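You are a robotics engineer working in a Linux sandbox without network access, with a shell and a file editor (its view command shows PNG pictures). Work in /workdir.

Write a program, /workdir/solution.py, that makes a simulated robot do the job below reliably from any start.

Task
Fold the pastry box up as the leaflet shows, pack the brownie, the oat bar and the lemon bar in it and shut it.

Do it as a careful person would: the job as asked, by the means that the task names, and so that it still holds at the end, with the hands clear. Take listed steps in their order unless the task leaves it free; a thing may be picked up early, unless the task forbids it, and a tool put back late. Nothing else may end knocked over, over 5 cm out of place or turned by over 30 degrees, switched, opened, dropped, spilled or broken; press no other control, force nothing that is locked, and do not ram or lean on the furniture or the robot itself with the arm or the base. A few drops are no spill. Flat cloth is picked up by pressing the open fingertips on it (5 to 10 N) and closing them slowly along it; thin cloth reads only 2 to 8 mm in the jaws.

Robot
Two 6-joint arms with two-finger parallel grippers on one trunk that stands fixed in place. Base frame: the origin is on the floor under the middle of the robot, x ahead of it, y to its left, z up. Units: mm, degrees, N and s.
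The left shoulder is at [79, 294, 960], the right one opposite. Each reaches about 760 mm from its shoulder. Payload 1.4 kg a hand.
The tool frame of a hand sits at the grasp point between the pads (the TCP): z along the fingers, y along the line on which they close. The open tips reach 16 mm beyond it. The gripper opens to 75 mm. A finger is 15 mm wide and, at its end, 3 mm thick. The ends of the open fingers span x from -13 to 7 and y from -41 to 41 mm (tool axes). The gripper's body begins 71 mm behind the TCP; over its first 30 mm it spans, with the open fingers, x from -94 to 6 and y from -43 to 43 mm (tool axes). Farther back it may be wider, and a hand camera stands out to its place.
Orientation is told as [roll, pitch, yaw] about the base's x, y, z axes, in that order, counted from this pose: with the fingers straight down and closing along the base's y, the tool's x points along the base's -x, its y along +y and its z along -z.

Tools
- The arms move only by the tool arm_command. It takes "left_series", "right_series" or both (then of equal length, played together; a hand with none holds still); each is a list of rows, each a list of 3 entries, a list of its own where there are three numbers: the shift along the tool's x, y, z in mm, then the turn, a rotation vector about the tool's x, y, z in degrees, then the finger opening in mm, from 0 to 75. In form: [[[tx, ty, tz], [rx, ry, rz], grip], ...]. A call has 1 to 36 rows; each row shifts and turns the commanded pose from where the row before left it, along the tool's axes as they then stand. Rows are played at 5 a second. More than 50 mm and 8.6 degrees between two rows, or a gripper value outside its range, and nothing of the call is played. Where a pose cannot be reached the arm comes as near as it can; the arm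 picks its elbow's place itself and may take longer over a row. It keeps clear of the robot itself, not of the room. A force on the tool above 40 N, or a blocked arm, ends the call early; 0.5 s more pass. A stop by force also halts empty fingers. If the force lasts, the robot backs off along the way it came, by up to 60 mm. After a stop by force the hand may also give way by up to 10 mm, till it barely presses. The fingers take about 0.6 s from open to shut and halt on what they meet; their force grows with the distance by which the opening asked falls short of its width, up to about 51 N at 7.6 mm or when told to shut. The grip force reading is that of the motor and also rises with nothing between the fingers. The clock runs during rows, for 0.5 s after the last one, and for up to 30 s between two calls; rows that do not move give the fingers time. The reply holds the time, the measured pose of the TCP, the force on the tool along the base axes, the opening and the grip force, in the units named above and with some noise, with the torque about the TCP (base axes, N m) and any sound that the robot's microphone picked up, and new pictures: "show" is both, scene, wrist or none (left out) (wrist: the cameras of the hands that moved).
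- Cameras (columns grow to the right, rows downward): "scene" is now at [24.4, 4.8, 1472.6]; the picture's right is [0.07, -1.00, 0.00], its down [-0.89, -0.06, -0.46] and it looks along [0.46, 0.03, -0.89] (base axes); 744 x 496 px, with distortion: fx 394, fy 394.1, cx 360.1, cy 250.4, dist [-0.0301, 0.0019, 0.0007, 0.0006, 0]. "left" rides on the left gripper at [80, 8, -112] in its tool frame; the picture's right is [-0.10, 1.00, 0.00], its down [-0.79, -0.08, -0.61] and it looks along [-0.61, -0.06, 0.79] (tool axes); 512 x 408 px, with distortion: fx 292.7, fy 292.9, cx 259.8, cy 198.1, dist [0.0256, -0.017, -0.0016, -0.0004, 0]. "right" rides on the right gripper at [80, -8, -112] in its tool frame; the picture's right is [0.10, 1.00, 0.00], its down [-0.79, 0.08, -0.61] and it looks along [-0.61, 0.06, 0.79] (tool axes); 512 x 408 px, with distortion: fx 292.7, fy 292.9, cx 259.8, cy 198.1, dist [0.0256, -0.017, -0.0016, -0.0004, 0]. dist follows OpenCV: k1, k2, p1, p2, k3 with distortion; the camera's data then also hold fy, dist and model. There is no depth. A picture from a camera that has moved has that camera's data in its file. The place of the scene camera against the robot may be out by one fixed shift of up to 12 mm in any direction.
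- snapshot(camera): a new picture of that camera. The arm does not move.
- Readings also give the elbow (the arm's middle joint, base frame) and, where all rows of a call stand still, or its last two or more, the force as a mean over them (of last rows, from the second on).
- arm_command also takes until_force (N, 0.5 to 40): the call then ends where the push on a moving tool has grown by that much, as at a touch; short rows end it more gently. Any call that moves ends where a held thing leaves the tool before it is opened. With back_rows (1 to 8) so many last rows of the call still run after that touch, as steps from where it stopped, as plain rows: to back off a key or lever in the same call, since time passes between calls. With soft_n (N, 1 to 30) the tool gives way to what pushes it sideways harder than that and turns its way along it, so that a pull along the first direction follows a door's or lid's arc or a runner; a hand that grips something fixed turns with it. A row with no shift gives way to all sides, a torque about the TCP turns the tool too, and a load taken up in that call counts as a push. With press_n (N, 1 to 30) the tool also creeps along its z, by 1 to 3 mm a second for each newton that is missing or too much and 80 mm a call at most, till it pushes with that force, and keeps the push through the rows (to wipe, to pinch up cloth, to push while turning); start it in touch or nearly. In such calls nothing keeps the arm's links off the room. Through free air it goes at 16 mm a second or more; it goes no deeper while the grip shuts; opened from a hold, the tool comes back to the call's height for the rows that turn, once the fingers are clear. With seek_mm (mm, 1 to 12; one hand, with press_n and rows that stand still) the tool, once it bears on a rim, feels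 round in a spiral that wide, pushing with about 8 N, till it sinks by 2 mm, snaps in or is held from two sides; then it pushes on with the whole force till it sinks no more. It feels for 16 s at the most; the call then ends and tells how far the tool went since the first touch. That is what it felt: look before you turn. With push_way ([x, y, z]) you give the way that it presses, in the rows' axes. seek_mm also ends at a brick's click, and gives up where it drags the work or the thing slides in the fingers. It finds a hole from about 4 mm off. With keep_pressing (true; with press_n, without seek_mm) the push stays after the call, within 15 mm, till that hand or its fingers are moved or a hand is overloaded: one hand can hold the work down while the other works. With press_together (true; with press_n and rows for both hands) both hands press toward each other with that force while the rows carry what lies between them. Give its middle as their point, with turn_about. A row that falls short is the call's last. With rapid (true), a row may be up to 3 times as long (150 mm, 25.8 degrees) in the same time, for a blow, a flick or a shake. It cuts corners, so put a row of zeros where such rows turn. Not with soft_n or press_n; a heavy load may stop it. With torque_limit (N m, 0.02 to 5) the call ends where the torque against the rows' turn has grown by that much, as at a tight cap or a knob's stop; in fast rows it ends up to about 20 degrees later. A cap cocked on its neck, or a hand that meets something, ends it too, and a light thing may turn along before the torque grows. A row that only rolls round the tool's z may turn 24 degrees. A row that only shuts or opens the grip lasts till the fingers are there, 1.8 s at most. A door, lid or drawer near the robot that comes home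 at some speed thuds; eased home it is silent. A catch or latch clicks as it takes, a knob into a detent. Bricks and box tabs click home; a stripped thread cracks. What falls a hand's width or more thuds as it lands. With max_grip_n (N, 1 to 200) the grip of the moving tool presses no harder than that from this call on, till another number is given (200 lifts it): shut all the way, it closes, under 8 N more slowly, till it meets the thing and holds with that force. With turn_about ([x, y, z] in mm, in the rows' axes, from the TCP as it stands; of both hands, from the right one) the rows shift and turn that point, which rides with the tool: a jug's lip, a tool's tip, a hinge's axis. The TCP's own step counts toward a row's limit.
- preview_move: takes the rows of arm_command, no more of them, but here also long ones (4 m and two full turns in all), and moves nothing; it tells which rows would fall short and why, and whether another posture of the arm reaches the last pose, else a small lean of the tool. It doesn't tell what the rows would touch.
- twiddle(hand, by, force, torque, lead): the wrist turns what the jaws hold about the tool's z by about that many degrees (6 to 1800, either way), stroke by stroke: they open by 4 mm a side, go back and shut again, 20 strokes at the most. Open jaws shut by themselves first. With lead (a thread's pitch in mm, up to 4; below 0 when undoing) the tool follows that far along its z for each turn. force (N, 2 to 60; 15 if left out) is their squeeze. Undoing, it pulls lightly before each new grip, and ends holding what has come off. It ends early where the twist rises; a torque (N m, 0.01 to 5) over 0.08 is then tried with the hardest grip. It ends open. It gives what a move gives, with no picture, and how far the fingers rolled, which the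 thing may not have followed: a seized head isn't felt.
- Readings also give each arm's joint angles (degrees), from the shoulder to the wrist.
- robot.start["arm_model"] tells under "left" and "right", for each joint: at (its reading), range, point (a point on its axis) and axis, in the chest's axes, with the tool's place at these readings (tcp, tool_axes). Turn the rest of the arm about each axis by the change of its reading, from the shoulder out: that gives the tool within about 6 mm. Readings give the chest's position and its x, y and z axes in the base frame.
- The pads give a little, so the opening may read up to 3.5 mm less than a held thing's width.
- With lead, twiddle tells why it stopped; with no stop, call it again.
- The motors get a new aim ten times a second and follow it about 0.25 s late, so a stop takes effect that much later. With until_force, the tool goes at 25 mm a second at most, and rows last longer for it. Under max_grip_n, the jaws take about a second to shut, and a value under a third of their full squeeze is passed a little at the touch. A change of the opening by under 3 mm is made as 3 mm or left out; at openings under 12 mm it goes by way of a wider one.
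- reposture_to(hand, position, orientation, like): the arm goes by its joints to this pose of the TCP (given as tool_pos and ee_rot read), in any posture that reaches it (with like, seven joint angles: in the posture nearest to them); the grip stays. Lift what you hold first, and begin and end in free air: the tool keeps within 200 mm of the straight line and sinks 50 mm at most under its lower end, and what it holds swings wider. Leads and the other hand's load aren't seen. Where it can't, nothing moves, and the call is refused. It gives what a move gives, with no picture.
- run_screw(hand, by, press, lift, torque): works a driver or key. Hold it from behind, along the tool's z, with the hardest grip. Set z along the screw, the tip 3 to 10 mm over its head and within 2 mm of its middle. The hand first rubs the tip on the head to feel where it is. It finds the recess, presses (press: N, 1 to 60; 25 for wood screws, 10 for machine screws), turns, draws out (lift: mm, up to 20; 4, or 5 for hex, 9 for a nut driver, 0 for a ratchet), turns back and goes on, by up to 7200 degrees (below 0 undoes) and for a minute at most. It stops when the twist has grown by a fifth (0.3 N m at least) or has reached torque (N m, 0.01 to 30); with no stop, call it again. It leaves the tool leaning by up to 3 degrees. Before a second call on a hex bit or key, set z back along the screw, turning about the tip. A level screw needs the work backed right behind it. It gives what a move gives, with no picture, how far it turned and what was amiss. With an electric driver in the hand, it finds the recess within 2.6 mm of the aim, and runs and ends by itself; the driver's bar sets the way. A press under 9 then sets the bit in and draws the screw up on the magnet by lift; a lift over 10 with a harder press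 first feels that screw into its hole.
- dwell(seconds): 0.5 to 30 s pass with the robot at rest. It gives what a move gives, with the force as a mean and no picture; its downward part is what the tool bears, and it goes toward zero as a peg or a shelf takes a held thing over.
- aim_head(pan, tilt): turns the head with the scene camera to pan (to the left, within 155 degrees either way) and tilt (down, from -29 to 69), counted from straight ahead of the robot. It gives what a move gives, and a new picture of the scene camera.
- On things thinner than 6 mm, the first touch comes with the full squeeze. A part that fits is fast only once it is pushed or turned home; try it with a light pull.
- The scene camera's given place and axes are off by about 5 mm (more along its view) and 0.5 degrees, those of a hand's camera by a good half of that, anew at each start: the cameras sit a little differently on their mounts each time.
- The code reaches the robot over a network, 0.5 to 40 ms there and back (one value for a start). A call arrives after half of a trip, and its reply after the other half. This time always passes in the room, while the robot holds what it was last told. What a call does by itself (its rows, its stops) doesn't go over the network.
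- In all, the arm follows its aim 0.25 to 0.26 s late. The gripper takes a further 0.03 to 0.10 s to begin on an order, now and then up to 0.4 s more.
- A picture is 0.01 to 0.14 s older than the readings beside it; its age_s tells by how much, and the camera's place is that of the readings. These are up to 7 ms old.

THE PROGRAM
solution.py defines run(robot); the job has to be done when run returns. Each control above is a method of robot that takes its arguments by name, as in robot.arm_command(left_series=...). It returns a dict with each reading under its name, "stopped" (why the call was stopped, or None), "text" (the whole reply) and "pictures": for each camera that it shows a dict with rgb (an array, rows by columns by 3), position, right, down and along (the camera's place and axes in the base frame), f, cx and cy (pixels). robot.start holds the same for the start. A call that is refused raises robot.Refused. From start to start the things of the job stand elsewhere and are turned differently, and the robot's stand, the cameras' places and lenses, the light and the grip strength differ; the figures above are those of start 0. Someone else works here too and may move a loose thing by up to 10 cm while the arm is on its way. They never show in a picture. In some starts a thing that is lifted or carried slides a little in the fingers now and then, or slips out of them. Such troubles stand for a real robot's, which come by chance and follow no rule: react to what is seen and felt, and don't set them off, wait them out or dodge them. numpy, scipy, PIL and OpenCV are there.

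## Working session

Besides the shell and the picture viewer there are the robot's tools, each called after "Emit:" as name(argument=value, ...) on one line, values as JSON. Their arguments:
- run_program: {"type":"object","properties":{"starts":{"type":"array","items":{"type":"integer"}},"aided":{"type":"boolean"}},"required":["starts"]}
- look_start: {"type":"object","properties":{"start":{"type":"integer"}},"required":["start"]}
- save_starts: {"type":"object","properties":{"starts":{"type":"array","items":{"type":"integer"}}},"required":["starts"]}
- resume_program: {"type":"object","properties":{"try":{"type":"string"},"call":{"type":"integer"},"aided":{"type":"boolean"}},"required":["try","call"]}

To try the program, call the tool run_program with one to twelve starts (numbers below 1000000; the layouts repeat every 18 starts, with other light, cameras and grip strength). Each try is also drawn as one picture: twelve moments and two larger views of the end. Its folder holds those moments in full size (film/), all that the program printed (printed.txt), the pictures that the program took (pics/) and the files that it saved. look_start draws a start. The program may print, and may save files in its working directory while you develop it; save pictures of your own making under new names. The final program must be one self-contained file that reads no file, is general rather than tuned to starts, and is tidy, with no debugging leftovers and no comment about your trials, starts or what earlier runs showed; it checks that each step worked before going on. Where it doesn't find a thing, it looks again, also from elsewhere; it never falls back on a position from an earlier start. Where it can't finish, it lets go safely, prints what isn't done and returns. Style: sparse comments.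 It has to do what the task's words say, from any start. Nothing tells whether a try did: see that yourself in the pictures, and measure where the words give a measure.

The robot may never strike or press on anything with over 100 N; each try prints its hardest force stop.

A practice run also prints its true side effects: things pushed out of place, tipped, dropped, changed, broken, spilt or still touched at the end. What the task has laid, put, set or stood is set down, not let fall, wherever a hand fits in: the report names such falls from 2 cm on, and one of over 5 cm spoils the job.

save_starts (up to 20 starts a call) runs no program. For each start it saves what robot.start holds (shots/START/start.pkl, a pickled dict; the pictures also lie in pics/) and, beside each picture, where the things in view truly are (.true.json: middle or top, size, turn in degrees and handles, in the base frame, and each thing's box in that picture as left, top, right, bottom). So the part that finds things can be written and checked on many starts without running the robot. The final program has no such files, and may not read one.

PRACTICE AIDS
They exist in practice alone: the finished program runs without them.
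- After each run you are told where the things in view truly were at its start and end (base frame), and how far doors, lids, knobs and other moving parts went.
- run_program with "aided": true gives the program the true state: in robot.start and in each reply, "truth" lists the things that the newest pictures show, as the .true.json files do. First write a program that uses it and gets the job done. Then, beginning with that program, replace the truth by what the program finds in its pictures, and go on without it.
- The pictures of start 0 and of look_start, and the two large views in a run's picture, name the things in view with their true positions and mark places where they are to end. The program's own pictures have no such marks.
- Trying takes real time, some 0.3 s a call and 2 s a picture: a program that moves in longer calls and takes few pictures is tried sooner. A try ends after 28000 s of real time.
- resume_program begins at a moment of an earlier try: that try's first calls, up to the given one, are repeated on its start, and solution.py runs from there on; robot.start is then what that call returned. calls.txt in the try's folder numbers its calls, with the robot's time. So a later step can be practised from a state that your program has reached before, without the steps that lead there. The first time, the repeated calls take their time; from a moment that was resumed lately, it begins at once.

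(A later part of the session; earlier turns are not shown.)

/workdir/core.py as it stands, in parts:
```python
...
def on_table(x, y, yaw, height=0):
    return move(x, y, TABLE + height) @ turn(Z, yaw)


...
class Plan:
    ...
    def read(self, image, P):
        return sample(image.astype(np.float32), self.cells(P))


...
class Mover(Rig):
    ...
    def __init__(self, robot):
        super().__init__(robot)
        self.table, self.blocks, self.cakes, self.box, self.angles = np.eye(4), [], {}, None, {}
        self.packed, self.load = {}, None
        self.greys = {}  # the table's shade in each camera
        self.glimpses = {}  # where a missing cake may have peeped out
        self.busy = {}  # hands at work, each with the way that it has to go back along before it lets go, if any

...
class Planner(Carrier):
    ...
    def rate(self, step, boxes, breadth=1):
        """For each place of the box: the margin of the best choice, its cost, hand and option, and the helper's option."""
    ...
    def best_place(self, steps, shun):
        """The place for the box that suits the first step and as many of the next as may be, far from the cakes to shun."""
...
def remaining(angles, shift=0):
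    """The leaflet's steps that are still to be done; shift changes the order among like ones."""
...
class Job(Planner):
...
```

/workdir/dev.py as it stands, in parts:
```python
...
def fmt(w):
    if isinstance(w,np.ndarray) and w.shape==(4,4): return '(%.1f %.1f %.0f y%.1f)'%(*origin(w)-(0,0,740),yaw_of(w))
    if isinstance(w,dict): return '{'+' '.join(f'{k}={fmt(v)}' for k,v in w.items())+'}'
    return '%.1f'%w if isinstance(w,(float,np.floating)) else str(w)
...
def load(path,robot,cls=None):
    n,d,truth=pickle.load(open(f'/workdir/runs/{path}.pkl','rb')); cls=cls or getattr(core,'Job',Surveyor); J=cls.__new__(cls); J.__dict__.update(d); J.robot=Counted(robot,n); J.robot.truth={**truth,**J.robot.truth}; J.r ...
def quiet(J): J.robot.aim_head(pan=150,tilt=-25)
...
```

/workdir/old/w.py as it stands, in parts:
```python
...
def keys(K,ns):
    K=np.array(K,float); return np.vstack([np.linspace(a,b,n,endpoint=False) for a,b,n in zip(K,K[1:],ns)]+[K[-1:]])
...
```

```bash
cd /workdir && cat src/i_plan.py
```

```text
# ---------------------------------------------------------------- choosing how and where to work

def jaws(inner, lean, opening, flip, skew=0):
    """In a crease's frame: a hand across it with the inner fingertip at inner, leaning in over the base."""
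    return frame(inner) @ turn(X, lean) @ move(0, opening / 2, 0) @ attitude(90 + 90 * flip) @ turn(Y, skew) @ frame(-TIP)


def inner_tip(opening, flip):
    return TIP + vec(0, flip * (opening / 2 + 1.5), 0)


def by_faces(x, y, way, flip, skew=0):
    """In a panel's frame: a hand that holds it by its faces, the fingers pointing that way."""
    return move(x, y, 0) @ turn(Z, way) @ turn(Y, 90) @ turn(Z, 90 * flip) @ turn(Y, skew) @ frame(-TIP)


def ramp(force, rows, more=0):
    return np.minimum(np.arange(1, rows + more + 1) / rows, 1)[:, None] * force


FRONT = turn(Z, 180)
SLANTS = np.array([(0, 0), (0, 50), (0, -50), (15, 0), (15, 45), (15, -45), (30, 0), (42, 0)], float)


def finger_on(side, P, slant):
    """Shut fingers with their toe on P; slant holds their pitch and how far the hand is swung off the arm's line."""
    return tip_at(P, heading(side, P) + slant[..., 1], slant[..., 0], point=TOE)


class Step:
    """Something that one hand does to the box, while a helper may hold it.

    Each option has a cost and a few telling poses in the box frame; shape gives the box's angles at these.
    Doing it gives the angles that have to be looked at afterwards; guesses are other ways in which it may have come out.
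    """
    helper, bearing, guesses = None, vec(0, 0, 0), ()

    def sketch(self, options, cost, poses, openings, shape, touch):
        self.options, self.cost, self.poses, self.openings = options, np.ravel(cost), poses, np.array(openings, float)
        self.shape, self.touch = shape, touch

    def review(self, angles):
        """Whether the angles that were seen afterwards will do; marks what was in the way as not yet folded."""
        return True

    def swept(self):
        """Points that the raised card passes through."""
        size = self.poses.shape[:2]
        P = np.vstack([surface({name: np.broadcast_to(angle, size)[i, k] for name, angle in self.shape.items()}, 36)
                       for i in (0, -1) for k in range(size[1])])
        return np.unique(P[P[:, 2] > 15].round(), axis=0)


class Finger:
    """A helper that holds the box down with a fingertip on one of the spots; a late one hovers until it is told to press."""
    opening, touch, option = 0, (), None

    def __init__(self, angles, x, y, late=False):
        self.shape, self.spots, self.late = dict(angles), bare(angles, lattice(x, y, CARD)), late
        self.cost = (norm(self.spots - self.spots[0])[:, None] / 40 + SLANTS[:, 0] / 15).ravel()

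    def poses(self, side, boxes):
        return back_off(finger_on(side, apply(boxes, self.spots)[:, :, None], SLANTS).reshape(len(boxes), -1, 1, 4, 4), (25, 0))

    def take(self, job, side, option):
        self.option = option
        if self.late:
            job.fly(side, self.poses(side, job.box[None])[0, option, 0], 0)
        else:
            self.press(job, side)

    def press(self, job, side):
        job.press(side, self.poses(side, job.box[None])[0, self.option, 1], 18)
        job.follow()

    def leave(self, job, side):
        job.go(side, up(vec(2, 8)) @ job.pose(side))
        job.withdraw(side, 22)


class WallGrip:
    """A helper that holds the locked tray by its front wall."""
    opening, touch = 16, ('front', 'top', 'inner', 'near front ear', 'far front ear')
    options = combinations((0, 35, -35), (1, -1), (0, 15, -15, 30, -30))
    cost = abs(options[:, 0]) / 15 + abs(options[:, 2]) / 6

    def __init__(self, shape):
        along, flip, skew = self.options.T
        self.shape, self.grips = shape, FRONT @ jaws(vec(along, 88.7, 28), 0, 9.5, flip, skew)

    def poses(self, side, boxes):
        return boxes[:, None, None] @ tipped(self.shape.get('tilt', 0)) @ self.grips[:, None]

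    def hover(self, boxes):
        return boxes[..., None, :, :] @ back_off(self.grips, 45)

    def take(self, job, side, option):
        T = job.box @ self.grips[option]
        job.approach(side, T, 30, 45)
        job.go(side, T, [0] * 4, max_grip_n=200)
        job.busy[side] = join(T)
        job.note('wall', job.opening(side))
        if not 6 < job.opening(side) < 13:
            raise Failed('missed the front wall')

    def leave(self, job, side):
        job.set_grip(side, 26)
        job.withdraw(side, 45)
        job.angles = {**job.angles, 'grips': job.angles['grips'] + 1}


class Planner(Carrier):
    """Picks hands, options and the box's place for the steps, and moves the box there."""
    doing = None

    def rate(self, step, boxes, breadth=1):
        """For each place of the box: the margin of the best choice, its cost, hand and option, and the helper's option."""
        each, choices, places = np.arange(len(boxes)), [], boxes[:, None, None]
        P = apply(boxes, step.swept)
        room = np.min([CHEST.distance(P).min(-1) - 4, self.room_gap(P, 0) - 8, self.inland(apply(boxes, step.bearing)) - 15], 0)
        for side, costs in zip(SIDE, step.cost + self.whim((2, len(step.cost)))):
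            margins = self.margin(side, places @ step.poses, step.openings, places, step.shape, step.touch).min(-1)
            margins = np.minimum(margins, room.clip(None, ROOMY)[:, None])
            for option in np.argsort(costs - margins - 50 * (margins > 0))[:, :breadth if step.helper else 1].T:
                margin, cost, hold = margins[each, option], costs[option], np.zeros(len(boxes), int)
                live = margin > 0
                if step.helper and live.any():
                    busy = self.hands[side].spheres(boxes[live, None] @ step.poses[option[live]], step.openings)
                    gap, hold[live] = self.rate_helper(OTHER[side], step.helper, boxes[live], busy)
                    margin[live], cost[live] = np.minimum(margin[live], gap), cost[live] + step.helper.cost[hold[live]]
                choices.append((margin, cost, np.full(len(boxes), side), option, hold))
        best = np.argmax([margin - cost + 50 * (margin > 0) for margin, cost, *_ in choices], 0)
        return [np.array(column)[best, each] for column in zip(*choices)]

    def rate_helper(self, side, helper, boxes, busy):
        """For each box, the margin of the helper's best option while the other arm takes up the busy spheres, and that option."""
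        T = helper.poses(side, boxes)
        margin = self.margin(side, T, helper.opening, boxes[:, None, None], helper.shape, helper.touch).min(-1)
        if isinstance(helper, WallGrip):
            margin = np.minimum(margin, self.arm_margin(side, helper.hover(boxes)) + 3)
        i, j = np.nonzero(margin > 0)
        S = self.hands[side].spheres(T[i, j], helper.opening)
        for k in range(busy.shape[1]):
            margin[i, j] = np.minimum(margin[i, j], arm_gap(S[:, min(k, S.shape[1] - 1)], busy[i, k]) - ARMS_APART)
        best = (np.minimum(margin, ROOMY) - helper.cost - self.whim(len(helper.cost)) + 50 * (margin > 0)).argmax(1)
        return margin[np.arange(len(boxes)), best], best

    def can(self, step, least=1):
        return self.rate(step, self.box[None], 3)[0][0] > least

    def box_margin(self, boxes):
        """How well the box keeps on the table and clear of the other things."""
        P = apply(boxes, surface(self.angles))
        inland = self.inland(apply(boxes, vec(0, (0, 80), 0))).min(-1)
        return np.min([self.room_gap(P, 0) - 8, self.cake_gap(P, 0) - 10, CHEST.distance(P).min(-1) - 12, inland - 35], 0)

    @contextlib.contextmanager
    def without_cakes(self):
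        cakes, self.cakes = self.cakes, {}
        try:
            yield cakes
        finally:
            self.cakes = cakes

    def best_place(self, steps, shun):
        """The place for the box that suits the first step and as many of the next as may be, far from the cakes to shun."""
        rng = np.random.default_rng(1 + self.setbacks)
        boxes = join(self.box, on_table(*rng.uniform((230, -200, -25), (560, 260, 85), (6000, 3)).T))
        with self.without_cakes() as cakes:
            least = np.minimum(self.box_margin(boxes) + 8, ROOMY)
            P = apply(boxes, surface(self.angles, 60))
            liking = rng.uniform(0, 4, len(boxes)) + 6 * (np.arange(len(boxes)) == 0)
            liking -= (apart(self.box, boxes) * vec(1, 4)[:, None]).sum(0) / 150
            liking -= sum(3 * (cake_block(name, T).distance(P).min(-1) < 30) for name, T in cakes.items())
            liking += sum(norm(origin(boxes) - origin(cakes[name])) / 5 for name in shun) - 99 * bool(shun) * (np.arange(len(boxes)) == 0)
            passed = 0
            for step in steps:
                order = np.argsort(-least - liking)[:(least > (8 if passed else 2)).sum()]
                margins = np.zeros(0)
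                while len(margins) < len(order) and (margins > 15).sum() < (40 if step.helper else 300):
                    margins = np.r_[margins, self.rate(step, boxes[order[len(margins):len(margins) + 60]])[0]]
                if not (margins > (8 if passed else 3)).any():
                    break
                order, passed = order[:len(margins)], passed + 1
                boxes, least, liking = boxes[order], np.minimum(least[order], margins), liking[order]
        self.note('place', passed, len(steps), least.max(), (least > 8).sum(), boxes[(least + liking).argmax()])
        if not passed:
            raise Failed(f'found no place to fold the {steps[0].name}')
        return boxes[(least + liking).argmax()]

    def box_way(self, goal):
        """Poses for the box on its way to the goal, 5 mm apart."""
        def travel(d):
            return norm(d * (1, 1, 4))

        start = vec(*origin(self.box)[:2], yaw_of(self.box))
        end = vec(*origin(goal)[:2], start[2] + wrap(yaw_of(goal) - start[2]))
        way, margins = self.find_way(start, end, lambda x: self.box_margin(on_table(*np.moveaxis(x, -1, 0))), travel, vec(40, 40, 10), least=-14)
        return join(self.box, on_table(*self.paced(way, margins, travel, 5).T))

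    def elbow_room(self, step, box):
        """Points that the arms come low over when they do a step with the box there."""
        with self.without_cakes():
            _, _, (side,), (option,), (hold,) = self.rate(step, box[None], 3)
        S = self.hands[side].spheres(box @ step.poses[option], step.openings)
        if step.helper:
            S = np.vstack([S, self.hands[OTHER[side]].spheres(step.helper.poses(OTHER[side], box[None])[0, hold], step.helper.opening)])
        rims = S[..., None, :] + RADII[:, None, None] * vec((1, -1, 0, 0), (0, 0, 1, -1), 0)
        return footprint(rims[S[..., 2] - RADII < TABLE + 40])

    def clear_way(self, goal, reserved, cramped):
        """Parks the cakes that lie on the box's way and, if it is cramped, at the reserved points."""
        def in_way(name):
            block = cake_block(name, self.cakes[name])
            gaps = block.distance(way * (1, 1, 0) + TABLE * Z).min(-1)
            return gaps[0] < 18 or gaps.min() < min(14, gaps[-1] - 3) or cramped and block.distance(reserved).min(initial=99) < 15

        with self.without_cakes():
            way = apply(self.box_way(goal)[::-4], surface(self.angles, 36))
        for _ in range(8):
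            name = next(filter(in_way, self.nearest_first()), None)
            if name is None:
                return
            if not self.park(name, np.vstack([reserved, footprint(way)])):
                raise Failed(f'cannot reach the {name}')

    def slide(self, goal):
        """Drags the blank toward the goal with a fingertip of each hand, as far as they reach."""
        boxes = self.box_way(goal)[:45]
        flat = bare(self.angles, lattice((-125, -60, 0, 60, 125), (-190, -125, -60, 0, 60, 125, 190, 250, 310), CARD))
        while len(boxes) > 1:
            rows = np.linspace(0, len(boxes) - 1, 6)
            keys, lagging = boxes[rows.astype(int)], boxes[(0.7 * rows).astype(int)]  # the fingertips slip a little
            picks = []
            for side in SIDE:
                hand, P = self.hands[side], np.swapaxes(apply(keys, flat), 0, 1)[:, None]
                T = finger_on(side, P, SLANTS[:, None])
                pushing = hand.leaning(T, 12 * unit(np.gradient(P, axis=2) + 1e-9) - 13 * Z, TOE)
                margins = [self.margin(side, T, 0, at, self.angles) for at in (keys, lagging)] + [self.inland(apply(T, TOE)) - 10]
                margin = np.minimum(np.min(margins + [self.arm_margin(side, pushing) + 4], 0).min(-1),
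                                    self.margin(side, back_off(T[:, :, 0], 25), 0, self.box, self.angles, tips=True) - 5)
                margin = margin.clip(None, 22) - SLANTS[:, 0] / 12
                spot = np.flatnonzero(margin.max(1) > 2)
                slant = margin[spot].argmax(1)
                picks.append((flat[spot], SLANTS[slant], margin[spot, slant], hand.spheres(T[spot, slant], 0)))
            (a, _, room_a, arm_a), (b, _, room_b, arm_b) = picks
            if len(a) and len(b):
                room = np.minimum(np.minimum(room_a[:, None], room_b), arm_gap(arm_a[:, None], arm_b).min(-1) - ARMS_APART)
                score = room + np.minimum(norm(a[:, None] - b), 300) / 15 - 100 * (room < 2) + self.whim(room.shape)
                if score.max() > 0:
                    break
            boxes = boxes[:len(boxes) * 2 // 3]
        else:
            raise Failed('found no hold to slide the box by')
        paths = {}
        for side, (spots, slants, _, _), i in zip(SIDE, picks, np.unravel_index(score.argmax(), score.shape)):
            paths[side] = finger_on(side, apply(boxes, spots[i]), slants[i])
        self.note('slide', len(boxes), boxes[-1], room.flat[score.argmax()])
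        for side in SIDE:
            self.stand_aside(side, avoid=self.hands[OTHER[side]].spheres(paths[OTHER[side]][:1], 0))
        for side in SIDE:
            self.press(side, paths[side][0], 13)
        self.make_sure('right')
        self.box = boxes[-1]
        self.rub(paths)
        for side in SIDE:
            self.withdraw(side, 30)
        self.observe({name: 4 for name in SIDES if self.angles.get(name, 0) > 60})

    def rub(self, paths):
        """Takes pressing fingertips along their paths, pushing on as hard as it takes for them to keep up."""
        ways = {side: unit(np.gradient(apply(path, TOE), axis=0) + 1e-9) for side, path in paths.items()}
        push, last = dict.fromkeys(SIDE, 6.0), len(paths['left']) - 1
        for rows in np.array_split(np.arange(last + 1), last // 6 + 1) + [[last] * 3] * 4:
            for side in SIDE:
                borne = self.reading[side + '_ft_force'][2]
                paths[side] = up(0.15 * (borne - np.clip(borne, 11, 19))) @ paths[side]
            self.play({side: self.hands[side].leaning(paths[side][rows], push[side] * ways[side][rows] - 13 * Z, TOE) for side in SIDE})
            lags = {side: (apply(paths[side][rows[-1]], TOE) - apply(self.pose(side), TOE)) @ ways[side][rows[-1]] for side in SIDE}
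            push = {side: np.clip(push[side] + 0.22 * lags[side], 0, 14) for side in SIDE}
            if rows[-1] == last and max(lags.values()) < 2.5 or max(lags.values()) > 40:
                break
        self.note('rubbed', push, lags)
        ends = {side: move(*(apply(self.pose(side), TOE) - apply(path[rows[-1]], TOE))[:2] * (lags[side] > 8), 0) @ path[rows[-1]]
                for side, path in paths.items()}
        self.play({side: join(self.hands[side].leaning(T, -4 * Z, TOE), up(vec(0, 6)) @ T) for side, T in ends.items()})

    def drag(self, goal):
        """Drags the locked tray toward the goal by its front wall, as far as one hand reaches."""
        boxes, grip, best = self.box_way(goal), WallGrip(self.angles), []
        for side in SIDE:
            margin = self.margin(side, grip.poses(side, boxes)[:, :, 0], 16, boxes[:, None], self.angles, grip.touch)
            least = np.minimum(np.minimum.accumulate(margin), self.arm_margin(side, grip.hover(self.box)) + 3)
            count = (least > 3).sum(0)
            score = 5 * count + np.minimum(least[count - 1, np.arange(len(count))], 15) - grip.cost
            best.append((score.max(), side, score.argmax(), count[score.argmax()]))
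        _, side, option, count = max(best)
        if count < 2:
            raise Failed('found no hold to drag the box by')
        path = boxes[:count] @ grip.grips[option]
        self.note('drag', side, count, len(boxes), boxes[count - 1])
        self.stand_aside(OTHER[side], avoid=self.hands[side].spheres(path[::4], 16))
        grip.take(self, side, option)
        self.box, self.busy[side] = boxes[count - 1], None
        self.go(side, join(path, path[-1]))
        grip.leave(self, side)
        self.observe()

    def approach(self, side, T, opening, distance=30, check=True):
        """Flies a hand to a place behind T, makes sure that the box is still there, and goes in along the fingers."""
        self.fly(side, back_off(T, distance), opening)
        if check:
            self.make_sure(side)
            self.take_aim(side)
        self.busy[side] = None
        self.go(side, back_off(T, [d for d in (70, 55, 42, 30, 20, 13, 8, 4, 1.5, 0) if d < distance]))

    def press(self, side, T, force):
        self.approach(side, T, 0, 25, check=False)
        self.go(side, T, force=ramp(-force * Z, 5, 1), point=TOE)
        if apply(self.pose(side), TOE)[2] > apply(T, TOE)[2] + 7:
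            raise Failed('the fingertip met something on its way down')

    def place_for(self, steps, shun=()):
        """Moves the box until the first step can be done, and as many of the next as may be."""
        goal, before = self.best_place(steps, shun), np.inf
        for _ in range(8):
            distance, angle = apart(self.box, goal)
            stuck, before = distance + 4 * angle > before - 4, distance + 4 * angle
            there = distance < 20 and angle < 6 or stuck
            if there and self.calibrated_at is not None and max(apart(self.box, self.calibrated_at) * vec(1, 3)) > 80:
                self.calibrated_at = None
                with contextlib.suppress(Failed):
                    self.calibrate(5, 0)
            if there and self.can(steps[0]):
                return
            with self.without_cakes():
                cramped = there and self.can(steps[0])
            if cramped:
                goal, before = self.box, np.inf
            elif stuck:
                break
            self.clear_way(goal, self.elbow_room(steps[0], goal), cramped)
            if not cramped:
                (self.drag if locked(self.angles) else self.slide)(goal)
        raise Failed('could not move the box into reach')

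    def perform(self, step):
        (margin,), _, (side,), (option,), (hold,) = self.rate(step, self.box[None], 3)
        self.note(type(step).__name__, step.name, side, step.options[option], margin)
        other, self.doing = OTHER[side], step
        if step.helper:
            self.stand_aside(side, avoid=self.hands[other].spheres(step.helper.poses(other, self.box[None])[0, hold], 0))
            step.helper.take(self, other, hold)
        else:
            self.stand_aside(other, avoid=self.hands[side].spheres(self.box @ step.poses[option], step.openings))
        loose = step.do(self, side, *step.options[option])
        views = [self.look(side)]
        if other in self.busy:
            step.helper.leave(self, other)
        self.observe(loose, views, step.guesses)
        self.doing = None
        if not step.review(self.angles):
            raise Failed(f'the {step.name} did not stay')
```

```bash
cd /workdir && python3 - <<'E'
import re
s=open('dev.py').read()
if 'glimpses' not in s:
    s=s.replace("J.__dict__.update(d); J.robot=Counted","J.__dict__.update(d); J.__dict__.setdefault('glimpses',{}); J.robot=Counted")
    open('dev.py','w').write(s)
E
cat > t4.py <<'E'
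import dev,pickle,core,time
from core import *
from dev import fmt
def off(path):
    n,d,truth=pickle.load(open(f'/workdir/runs/{path}.pkl','rb')); J=Job.__new__(Job); J.__dict__.update(d); J.__dict__.setdefault('glimpses',{})
    Job.note=lambda s,*w:print(*map(fmt,w)); return J
if __name__=='__main__':
    J=off('111_start322/ck0844'); print(fmt(J.box),fmt(J.angles),J.cakes.keys())
    steps=remaining(J.angles); print([s.name for s in steps]); print(J.rate(steps[-1],J.box[None],3))
    t=time.time(); print(fmt(J.best_place(steps,()))); print(time.time()-t)
    rng=np.random.default_rng(0); boxes=on_table(*rng.uniform((230,-200,-25),(560,260,85),(600,3)).T)
    m=J.rate(steps[-1],boxes,1)[0]; print((m>1).mean(),(m>4).mean(),(m>8).mean(),(m>15).mean())
E
python3 t4.py; ls runs/111_start322 | grep ck | tail -8
```

```text
(499.4 79.5 0 y40.5) {far side=90 far back ear=88.9 far front ear=90 near side=90 near front ear=90 near back ear=88.8 inner=90 front=90 top=90 grips=0 back=37.0 lid=10.4 near wing=87.5 far wing=86.5 flap=77.5} dict_keys([])
['lid']
[array([-110.2]), array([7.]), array(['left'], dtype='<U5'), array([9]), array([14])]
place 1 1 25.0 63 (418.3 70.2 0 y35.1)
(418.3 70.2 0 y35.1)
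4.041564226150513
0.16833333333333333 0.15666666666666668 0.14833333333333334 0.11666666666666667
ck0965.pkl
ck0983.pkl
ck1005.pkl
ck1015.pkl
ck1036.pkl
ck1058.pkl
ck1071.pkl
ck1092.pkl
```

Emit:
run_program(starts=[397,398,405,409,411,412,399,401,404,410,413,407], aided=true)

```text
start 397: the program ran to its end; ended at 2052 s after 800 calls; force stops 0; side effects: none; picture: runs/115_start397/film.png
truly, at the start (base frame, mm): pastry box middle [335.0, 121.0, 741.0], turned -16.0 degrees; brownie middle [541.0, -214.0, 752.0], turned -152.0 degrees; pastry box inside top [336.0, 122.0, 743.0], turned -16.0 degrees; oat bar middle [490.0, -334.0, 751.0], turned 0.0 degrees; lemon bar middle [442.0, -108.0, 750.0], turned 35.0 degrees; pastry box front wall middle [300.0, 2.0, 741.0], turned to -0.0 degrees (shut 90.0, open 0.0); pastry box wall top middle [292.0, -28.0, 741.0], turned to -0.0 degrees (shut 90.0, open 0.0); pastry box left front ear middle [187.0, 37.0, 741.0], turned to -0.0 degrees (shut 90.0, open 0.0); pastry box inner wall middle [283.0, -57.0, 741.0], turned to -0.0 degrees (shut 90.0, open 0.0); pastry box left side middle [221.0, 154.0, 741.0], turned to 0.0 degrees (shut 90.0, open 0.0); pastry box right front ear middle [415.0, -30.0, 741.0], turned to -0.0 degrees (shut 90.0, open 0.0); pastry box right side middle [450.0, 87.0, 741.0], turned to 0.0 degrees (shut 90.0, open 0.0); pastry box back wall middle [370.0, 240.0, 741.0], turned to -0.0 degrees (shut 90.0, open 0.0); pastry box left back ear middle [256.0, 272.0, 741.0], turned to 0.0 degrees (shut 90.0, open 0.0); pastry box right back ear middle [484.0, 205.0, 741.0], turned to 0.0 degrees (shut 90.0, open 0.0); box leaflet middle [645.0, 81.0, 873.0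], turned -97.0 degrees
truly, at the end (base frame, mm): pastry box middle [359.0, -108.0, 741.0], turned 11.0 degrees; pastry box lid middle [358.0, -103.0, 793.0], turned to 91.9 degrees (shut 90.0, open 0.0); pastry box wall top middle [376.0, -199.0, 797.0], turned to 89.3 degrees (shut 90.0, open 0.0); pastry box inner wall middle [376.0, -196.0, 769.0], turned to 90.0 degrees (shut 90.0, open 0.0); pastry box lid flap middle [375.0, -192.0, 767.0], turned to 88.4 degrees (shut 90.0, open 0.0); pastry box left lid wing middle [274.0, -122.0, 771.0], turned to 92.5 degrees (shut 90.0, open 0.0); pastry box front wall middle [377.0, -203.0, 769.0], turned to 89.5 degrees (shut 90.0, open 0.0); pastry box right lid wing middle [444.0, -89.0, 771.0], turned to 88.1 degrees (shut 90.0, open 0.0); pastry box left side middle [268.0, -125.0, 769.0], turned to 89.5 degrees (shut 90.0, open 0.0); pastry box right side middle [449.0, -90.0, 769.0], turned to 89.5 degrees (shut 90.0, open 0.0); pastry box back wall middle [340.0, -13.0, 769.0], turned to 90.2 degrees (shut 90.0, open 0.0); lid middle [681.0, -235.0, 856.0], turned -90.0 degrees; box leaflet middle [645.0, 81.0, 873.0], turned -97.0 degrees; takeaway cup middle [680.0, -235.0, 796.0], turned -90.0 degrees; lid middle [680.0, -354.0, 856.0], turned -10.0 degrees; takeaway cup middle [680.0, -355.0, 796.0], turned -10.0 degrees
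truly, parts that move: pastry box front wall turns from 90 (shut) to 0 (open) degrees: -0 at the start, -1.2 to 90.6 on the way, 89.5 at the end; pastry box wall top turns from 90 (shut) to 0 (open) degrees: -0 at the start, -3.4 to 90.6 on the way, 89.3 at the end; pastry box left front ear turns from 90 (shut) to 0 (open) degrees: -0 at the start, -27.8 to 151.5 on the way, 89.6 at the end; pastry box inner wall turns from 90 (shut) to 0 (open) degrees: -0 at the start, -0 to 134.7 on the way, 90 at the end; pastry box left side turns from 90 (shut) to 0 (open) degrees: 0 at the start, 0 to 147.8 on the way, 89.5 at the end; pastry box right front ear turns from 90 (shut) to 0 (open) degrees: -0 at the start, -32.7 to 151.5 on the way, 89.6 at the end; pastry box right side turns from 90 (shut) to 0 (open) degrees: 0 at the start, 0 to 149.3 on the way, 89.5 at the end; pastry box back wall turns from 90 (shut) to 0 (open) degrees: -0 at the start, -2.4 to 90.4 on the way, 90.2 at the end

start 398: the program ran to its end; ended at 2438 s after 986 calls; force stops 0; side effects: none; picture: runs/115_start398/film.png
truly, at the start (base frame, mm): pastry box middle [286.0, 210.0, 741.0], turned 75.0 degrees; brownie middle [563.0, -30.0, 752.0], turned 125.0 degrees; pastry box inside top [285.0, 210.0, 743.0], turned 75.0 degrees; oat bar middle [406.0, -30.0, 751.0], turned 30.0 degrees; lemon bar middle [585.0, 156.0, 750.0], turned 17.0 degrees; pastry box left side middle [256.0, 94.0, 741.0], turned to 0.0 degrees (shut 90.0, open 0.0); pastry box left front ear middle [375.0, 64.0, 741.0], turned to -0.0 degrees (shut 90.0, open 0.0); pastry box right side middle [316.0, 325.0, 741.0], turned to -0.0 degrees (shut 90.0, open 0.0); pastry box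 back wall middle [166.0, 241.0, 741.0], turned to -0.0 degrees (shut 90.0, open 0.0); pastry box right back ear middle [198.0, 356.0, 741.0], turned to 0.0 degrees (shut 90.0, open 0.0); pastry box front wall middle [407.0, 179.0, 741.0], turned to -0.0 degrees (shut 90.0, open 0.0); pastry box right front ear middle [435.0, 294.0, 741.0], turned to -0.0 degrees (shut 90.0, open 0.0); pastry box wall top middle [436.0, 171.0, 741.0], turned to -0.0 degrees (shut 90.0, open 0.0); pastry box inner wall middle [466.0, 163.0, 741.0], turned to -0.0 degrees (shut 90.0, open 0.0); box leaflet middle [433.0, 561.0, 873.0], turned -34.0 degrees
truly, at the end (base frame, mm): pastry box wall top middle [451.0, 14.0, 796.0], turned to 90.5 degrees (shut 90.0, open 0.0); pastry box front wall middle [452.0, 10.0, 769.0], turned to 89.5 degrees (shut 90.0, open 0.0); pastry box inner wall middle [451.0, 18.0, 769.0], turned to 88.7 degrees (shut 90.0, open 0.0); pastry box lid flap middle [450.0, 22.0, 767.0], turned to 85.6 degrees (shut 90.0, open 0.0); pastry box left side middle [345.0, 89.0, 769.0], turned to 91.4 degrees (shut 90.0, open 0.0); pastry box lid middle [433.0, 113.0, 793.0], turned to 94.2 degrees (shut 90.0, open 0.0); pastry box back wall middle [416.0, 202.0, 769.0], turned to 87.8 degrees (shut 90.0, open 0.0); pastry box right lid wing middle [518.0, 126.0, 771.0], turned to 92.4 degrees (shut 90.0, open 0.0); pastry box right side middle [523.0, 122.0, 769.0], turned to 91.3 degrees (shut 90.0, open 0.0); box leaflet middle [433.0, 567.0, 873.0], turned -35.0 degrees; lid middle [719.0, 316.0, 856.0], turned -45.0 degrees; takeaway cup middle [718.0, 315.0, 796.0], turned -45.0 degrees
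truly, parts that move: pastry box left side turns from 90 (shut) to 0 (open) degrees: 0 at the start, 0 to 147.9 on the way, 91.4 at the end; pastry box left front ear turns from 90 (shut) to 0 (open) degrees: -0 at the start, -27.8 to 151.1 on the way, 89.6 at the end; pastry box right side turns from 90 (shut) to 0 (open) degrees: -0 at the start, -0 to 148.4 on the way, 91.3 at the end; pastry box back wall turns from 90 (shut) to 0 (open) degrees: -0 at the start, -2.8 to 90.4 on the way, 87.8 at the end; pastry box right back ear turns from 90 (shut) to 0 (open) degrees: 0 at the start, -28.9 to 147.5 on the way, 87.2 at the end; pastry box front wall turns from 90 (shut) to 0 (open) degrees: -0 at the start, -1.3 to 90.5 on the way, 89.5 at the end; pastry box right front ear turns from 90 (shut) to 0 (open) degrees: -0 at the start, -28.4 to 151.3 on the way, 89.6 at the end; pastry box wall top turns from 90 (shut) to 0 (open) degrees: -0 at the start, -3.4 to 92 on the way, 90.5 at the end

start 405: the program ran to its end; ended at 2117 s after 864 calls; force stops 0; side effects: none; picture: runs/115_start405/film.png
truly, at the start (base frame, mm): pastry box middle [325.0, 56.0, 741.0], turned 44.0 degrees; brownie middle [555.0, -131.0, 752.0], turned -48.0 degrees; pastry box inside top [324.0, 57.0, 743.0], turned 44.0 degrees; oat bar middle [572.0, 9.0, 751.0], turned -74.0 degrees; lemon bar middle [681.0, 84.0, 750.0], turned 59.0 degrees; pastry box right back ear middle [325.0, 227.0, 741.0], turned to 0.0 degrees (shut 90.0, open 0.0); pastry box right side middle [410.0, 139.0, 741.0], turned to 0.0 degrees (shut 90.0, open 0.0); pastry box back wall middle [238.0, 145.0, 741.0], turned to -0.0 degrees (shut 90.0, open 0.0); pastry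 box right lid wing middle [231.0, 309.0, 741.0], turned to 0.0 degrees (shut 90.0, open 0.0); pastry box left front ear middle [325.0, -115.0, 741.0], turned to -0.0 degrees (shut 90.0, open 0.0); pastry box left side middle [239.0, -27.0, 741.0], turned to -0.0 degrees (shut 90.0, open 0.0); box leaflet middle [541.0, 371.0, 873.0], turned -41.0 degrees; pastry box lid middle [155.0, 231.0, 741.0], turned to 0.0 degrees (shut 90.0, open 0.0); pastry box right front ear middle [496.0, 51.0, 741.0], turned to -0.0 degrees (shut 90.0, open 0.0); pastry box left back ear middle [154.0, 61.0, 741.0], turned to 0.0 degrees (shut 90.0, open 0.0); pastry box front wall middle [411.0, -33.0, 741.0], turned to -0.0 degrees (shut 90.0, open 0.0)
truly, at the end (base frame, mm): pastry box wall top middle [420.0, -112.0, 797.0], turned to 89.2 degrees (shut 90.0, open 0.0); pastry box front wall middle [421.0, -115.0, 769.0], turned to 89.5 degrees (shut 90.0, open 0.0); pastry box lid flap middle [419.0, -104.0, 772.0], turned to 87.1 degrees (shut 90.0, open 0.0); pastry box inner wall middle [420.0, -108.0, 769.0], turned to 90.0 degrees (shut 90.0, open 0.0); pastry box left front ear middle [359.0, -125.0, 769.0], turned to 89.6 degrees (shut 90.0, open 0.0); pastry box lid middle [399.0, -14.0, 796.0], turned to 92.7 degrees (shut 90.0, open 0.0); pastry box left lid wing middle [316.0, -35.0, 774.0], turned to 92.6 degrees (shut 90.0, open 0.0); pastry box left side middle [311.0, -40.0, 769.0], turned to 89.5 degrees (shut 90.0, open 0.0); pastry box right lid wing middle [486.0, 1.0, 774.0], turned to 88.1 degrees (shut 90.0, open 0.0); pastry box right side middle [491.0, -1.0, 769.0], turned to 89.5 degrees (shut 90.0, open 0.0); pastry box back wall middle [381.0, 75.0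, 769.0], turned to 87.7 degrees (shut 90.0, open 0.0); box leaflet middle [541.0, 371.0, 873.0], turned -41.0 degrees
truly, parts that move: pastry box right back ear turns from 90 (shut) to 0 (open) degrees: 0 at the start, -31.8 to 152.2 on the way, 90 at the end; pastry box right side turns from 90 (shut) to 0 (open) degrees: 0 at the start, 0 to 149 on the way, 89.5 at the end; pastry box back wall turns from 90 (shut) to 0 (open) degrees: -0 at the start, -2.1 to 90.4 on the way, 87.7 at the end; pastry box right lid wing turns from 90 (shut) to 0 (open) degrees: 0 at the start, -0.1 to 153.7 on the way, 88.1 at the end; pastry box left front ear turns from 90 (shut) to 0 (open) degrees: -0 at the start, -31.7 to 151.4 on the way, 89.6 at the end; pastry box left side turns from 90 (shut) to 0 (open) degrees: -0 at the start, -0 to 149.1 on the way, 89.5 at the end; pastry box lid turns from 90 (shut) to 0 (open) degrees: 0 at the start, -1.5 to 92.7 on the way, 92.7 at the end; pastry box right front ear turns from 90 (shut) to 0 (open) degrees: -0 at the start, -31.3 to 151.8 on the way, 89.6 at the end

start 409: the program ran to its end; ended at 1786 s after 758 calls; force stops 0; side effects: bake box left front ear is still touched; picture: runs/115_start409/film.png
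truly, at the start (base frame, mm): pastry box middle [329.0, 127.0, 741.0], turned 69.0 degrees; brownie middle [712.0, -9.0, 752.0], turned -95.0 degrees; pastry box inside top [328.0, 128.0, 743.0], turned 69.0 degrees; oat bar middle [534.0, -65.0, 751.0], turned 26.0 degrees; lemon bar middle [611.0, -128.0, 750.0], turned 114.0 degrees; pastry box right side middle [372.0, 238.0, 741.0], turned to 0.0 degrees (shut 90.0, open 0.0); pastry box front wall middle [445.0, 82.0, 741.0], turned to -0.0 degrees (shut 90.0, open 0.0); pastry box right front ear middle [487.0, 194.0, 741.0], turned to -0.0 degrees (shut 90.0, open 0.0); pastry box left front ear middle [401.0, -28.0, 741.0], turned to -0.0 degrees (shut 90.0, open 0.0); pastry box wall top middle [474.0, 71.0, 741.0], turned to -0.0 degrees (shut 90.0, open 0.0); pastry box back wall middle [213.0, 172.0, 741.0], turned to -0.0 degrees (shut 90.0, open 0.0); pastry box left side middle [286.0, 16.0, 741.0], turned to 0.0 degrees (shut 90.0, open 0.0); pastry box right back ear middle [258.0, 282.0, 741.0], turned to 0.0 degrees (shut 90.0, open 0.0); pastry box inner wall middle [502.0, 60.0, 741.0], turned to -0.0 degrees (shut 90.0, open 0.0); pastry box left back ear middle [172.0, 60.0, 741.0], turned to 0.0 degrees (shut 90.0, open 0.0); pastry box lid middle [103.0, 215.0, 741.0], turned to -0.0 degrees (shut 90.0, open 0.0)
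truly, at the end (base frame, mm): pastry box middle [414.0, 69.0, 741.0], turned 25.0 degrees; pastry box inside top [413.0, 71.0, 743.0], turned 25.0 degrees; lemon bar middle [627.0, -141.0, 750.0], turned -165.0 degrees; pastry box left front ear middle [395.0, -41.0, 770.0], turned to 90.5 degrees (shut 90.0, open 0.0); pastry box front wall middle [465.0, -43.0, 748.0], turned to 13.1 degrees (shut 90.0, open 0.0); pastry box inner wall middle [473.0, -59.0, 783.0], turned to 65.6 degrees (shut 90.0, open 0.0); pastry box wall top middle [478.0, -69.0, 757.0], turned to 39.6 degrees (shut 90.0, open 0.0); pastry box lid flap middle [286.0, 344.0, 901.0], turned to 1.3 degrees (shut 90.0, open 0.0); pastry box left side middle [330.0, 31.0, 769.0], turned to 88.3 degrees (shut 90.0, open 0.0); pastry box right side middle [497.0, 108.0, 769.0], turned to 88.6 degrees (shut 90.0, open 0.0); pastry box lid middle [324.0, 264.0, 829.0], turned to 6.9 degrees (shut 90.0, open 0.0); pastry box right back ear middle [431.0, 181.0, 770.0], turned to 88.5 degrees (shut 90.0, open 0.0); pastry box back wall middle [363.0, 178.0, 756.0], turned to 32.2 degrees (shut 90.0, open 0.0); pastry box right lid wing middle [421.0, 312.0, 831.0], turned to 0.1 degrees (shut 90.0, open 0.0); box leaflet middle [584.0, 437.0, 873.0], turned -49.0 degrees; takeaway cup middle [788.0, 173.0, 796.0], turned -45.0 degrees
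truly, parts that move: pastry box right side turns from 90 (shut) to 0 (open) degrees: 0 at the start, 0 to 149.1 on the way, 88.6 at the end; pastry box front wall turns from 90 (shut) to 0 (open) degrees: -0 at the start, -1.2 to 90.5 on the way, 13.1 at the end; pastry box right front ear turns from 90 (shut) to 0 (open) degrees: -0 at the start, -31.8 to 147 on the way, 83.4 at the end; pastry box left front ear turns from 90 (shut) to 0 (open) degrees: -0 at the start, -33.3 to 151.6 on the way, 90.5 at the end; pastry box wall top turns from 90 (shut) to 0 (open) degrees: -0 at the start, -2.8 to 90.1 on the way, 39.6 at the end; pastry box back wall turns from 90 (shut) to 0 (open) degrees: -0 at the start, -2.4 to 90.4 on the way, 32.2 at the end; pastry box left side turns from 90 (shut) to 0 (open) degrees: 0 at the start, 0 to 149 on the way, 88.3 at the end; pastry box right back ear turns from 90 (shut) to 0 (open) degrees: 0 at the start, -32.3 to 151.5 on the way, 88.5 at the end

start 411: the program ran to its end; ended at 1595 s after 672 calls; force stops 0; side effects: none; picture: runs/115_start411/film.png
truly, at the start (base frame, mm): pastry box middle [379.0, -87.0, 741.0], turned 9.0 degrees; brownie middle [605.0, -350.0, 752.0], turned 143.0 degrees; pastry box inside top [378.0, -85.0, 743.0], turned 9.0 degrees; oat bar middle [507.0, -350.0, 751.0], turned 73.0 degrees; lemon bar middle [574.0, -503.0, 750.0], turned -17.0 degrees; pastry box left back ear middle [242.0, 17.0, 741.0], turned to 0.0 degrees (shut 90.0, open 0.0); pastry box left side middle [261.0, -104.0, 741.0], turned to -0.0 degrees (shut 90.0, open 0.0); pastry box back wall middle [360.0, 36.0, 741.0], turned to -0.0 degrees (shut 90.0, open 0.0); pastry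 box left lid wing middle [234.0, 141.0, 741.0], turned to 0.0 degrees (shut 90.0, open 0.0); pastry box left front ear middle [279.0, -226.0, 741.0], turned to -0.0 degrees (shut 90.0, open 0.0); pastry box lid middle [342.0, 154.0, 741.0], turned to 0.0 degrees (shut 90.0, open 0.0); pastry box inner wall middle [406.0, -270.0, 741.0], turned to -0.0 degrees (shut 90.0, open 0.0); pastry box right back ear middle [478.0, 53.0, 741.0], turned to 0.0 degrees (shut 90.0, open 0.0); pastry box wall top middle [402.0, -240.0, 741.0], turned to -0.0 degrees (shut 90.0, open 0.0); pastry box front wall middle [397.0, -209.0, 741.0], turned to -0.0 degrees (shut 90.0, open 0.0); pastry box right side middle [496.0, -69.0, 741.0], turned to 0.0 degrees (shut 90.0, open 0.0)
truly, at the end (base frame, mm): pastry box wall top middle [470.0, -209.0, 797.0], turned to 87.4 degrees (shut 90.0, open 0.0); pastry box lid middle [439.0, -115.0, 793.0], turned to 92.2 degrees (shut 90.0, open 0.0); pastry box left front ear middle [410.0, -228.0, 769.0], turned to 89.6 degrees (shut 90.0, open 0.0); pastry box front wall middle [471.0, -212.0, 769.0], turned to 89.5 degrees (shut 90.0, open 0.0); pastry box inner wall middle [468.0, -205.0, 770.0], turned to 91.9 degrees (shut 90.0, open 0.0); pastry box lid flap middle [467.0, -202.0, 767.0], turned to 88.0 degrees (shut 90.0, open 0.0); pastry box right lid wing middle [522.0, -91.0, 771.0], turned to 92.1 degrees (shut 90.0, open 0.0); pastry box left lid wing middle [358.0, -145.0, 771.0], turned to 91.4 degrees (shut 90.0, open 0.0); pastry box right side middle [528.0, -91.0, 769.0], turned to 89.5 degrees (shut 90.0, open 0.0); pastry box left side middle [353.0, -149.0, 769.0], turned to 89.5 degrees (shut 90.0, open 0.0);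 pastry box back wall middle [410.0, -28.0, 769.0], turned to 89.9 degrees (shut 90.0, open 0.0); box leaflet middle [770.0, -58.0, 873.0], turned -79.0 degrees; lid middle [782.0, -385.0, 856.0], turned -90.0 degrees; takeaway cup middle [780.0, -385.0, 796.0], turned -90.0 degrees; lid middle [780.0, -503.0, 856.0], turned -10.0 degrees; takeaway cup middle [780.0, -505.0, 796.0], turned -10.0 degrees
truly, parts that move: pastry box left back ear turns from 90 (shut) to 0 (open) degrees: 0 at the start, -28.1 to 146 on the way, 86.5 at the end; pastry box left side turns from 90 (shut) to 0 (open) degrees: -0 at the start, -0 to 148.2 on the way, 89.5 at the end; pastry box back wall turns from 90 (shut) to 0 (open) degrees: -0 at the start, -3.2 to 90.4 on the way, 89.9 at the end; pastry box left lid wing turns from 90 (shut) to 0 (open) degrees: 0 at the start, 0 to 153.9 on the way, 91.4 at the end; pastry box left front ear turns from 90 (shut) to 0 (open) degrees: -0 at the start, -27.8 to 151.2 on the way, 89.6 at the end; pastry box lid turns from 90 (shut) to 0 (open) degrees: 0 at the start, -1.4 to 92.2 on the way, 92.2 at the end; pastry box inner wall turns from 90 (shut) to 0 (open) degrees: -0 at the start, -0 to 135.3 on the way, 91.9 at the end; pastry box right back ear turns from 90 (shut) to 0 (open) degrees: 0 at the start, -34.6 to 147 on the way, 89.6 at the end

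start 412: the program ran to its end; ended at 2281 s after 923 calls; force stops 0; side effects: none; picture: runs/115_start412/film.png
truly, at the start (base frame, mm): pastry box middle [409.0, 101.0, 741.0], turned 18.0 degrees; brownie middle [652.0, 145.0, 752.0], turned 91.0 degrees; pastry box inside top [409.0, 103.0, 743.0], turned 18.0 degrees; oat bar middle [557.0, -181.0, 751.0], turned -92.0 degrees; lemon bar middle [674.0, -67.0, 750.0], turned 155.0 degrees; pastry box left back ear middle [258.0, 181.0, 741.0], turned to 0.0 degrees (shut 90.0, open 0.0); pastry box left side middle [296.0, 64.0, 741.0], turned to 0.0 degrees (shut 90.0, open 0.0); pastry box back wall middle [371.0, 219.0, 741.0], turned to -0.0 degrees (shut 90.0, open 0.0); pastry box left lid wing middle [229.0, 302.0, 741.0], turned to 0.0 degrees (shut 90.0, open 0.0); pastry box lid middle [334.0, 332.0, 741.0], turned to 0.0 degrees (shut 90.0, open 0.0); pastry box left front ear middle [334.0, -52.0, 741.0], turned to -0.0 degrees (shut 90.0, open 0.0); pastry box right back ear middle [484.0, 255.0, 741.0], turned to 0.0 degrees (shut 90.0, open 0.0); pastry box front wall middle [448.0, -17.0, 741.0], turned to -0.0 degrees (shut 90.0, open 0.0); pastry box right side middle [523.0, 138.0, 741.0], turned to 0.0 degrees (shut 90.0, open 0.0); pastry box wall top middle [458.0, -46.0, 741.0], turned to -0.0 degrees (shut 90.0, open 0.0); pastry box right lid wing middle [436.0, 370.0, 741.0], turned to 0.0 degrees (shut 90.0, open 0.0)
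truly, at the end (base frame, mm): pastry box lid middle [454.0, -3.0, 793.0], turned to 93.0 degrees (shut 90.0, open 0.0); pastry box wall top middle [499.0, -92.0, 797.0], turned to 89.3 degrees (shut 90.0, open 0.0); pastry box lid flap middle [495.0, -85.0, 767.0], turned to 87.0 degrees (shut 90.0, open 0.0); pastry box inner wall middle [497.0, -88.0, 769.0], turned to 89.9 degrees (shut 90.0, open 0.0); pastry box left lid wing middle [379.0, -44.0, 771.0], turned to 92.5 degrees (shut 90.0, open 0.0); pastry box right lid wing middle [534.0, 34.0, 771.0], turned to 88.1 degrees (shut 90.0, open 0.0); pastry box front wall middle [500.0, -95.0, 769.0], turned to 89.5 degrees (shut 90.0, open 0.0); pastry box left side middle [375.0, -49.0, 769.0], turned to 89.5 degrees (shut 90.0, open 0.0); pastry box right side middle [539.0, 33.0, 769.0], turned to 89.5 degrees (shut 90.0, open 0.0); pastry box back wall middle [413.0, 78.0, 769.0], turned to 89.0 degrees (shut 90.0, open 0.0); pastry box left front ear middle [443.0, -120.0, 769.0], turned to 89.6 degrees (shut 90.0, open 0.0); lid middle [825.0, 210.0, 856.0], turned -45.0 degrees; takeaway cup middle [824.0, 209.0, 796.0], turned -45.0 degrees
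truly, parts that move: pastry box left back ear turns from 90 (shut) to 0 (open) degrees: 0 at the start, -31.9 to 150.8 on the way, 89.6 at the end; pastry box left side turns from 90 (shut) to 0 (open) degrees: 0 at the start, 0 to 149 on the way, 89.5 at the end; pastry box back wall turns from 90 (shut) to 0 (open) degrees: -0 at the start, -1.7 to 90.4 on the way, 89 at the end; pastry box left lid wing turns from 90 (shut) to 0 (open) degrees: 0 at the start, 0 to 155.8 on the way, 92.5 at the end; pastry box lid turns from 90 (shut) to 0 (open) degrees: 0 at the start, -2.1 to 93 on the way, 93 at the end; pastry box left front ear turns from 90 (shut) to 0 (open) degrees: -0 at the start, -31.4 to 151.5 on the way, 89.6 at the end; pastry box right back ear turns from 90 (shut) to 0 (open) degrees: 0 at the start, -31.6 to 151.6 on the way, 90 at the end; pastry box front wall turns from 90 (shut) to 0 (open) degrees: -0 at the start, -0.6 to 90.5 on the way, 89.5 at the end

start 399: the program ran to its end; ended at 2613 s after 1010 calls; force stops 0; side effects: none; picture: runs/115_start399/film.png
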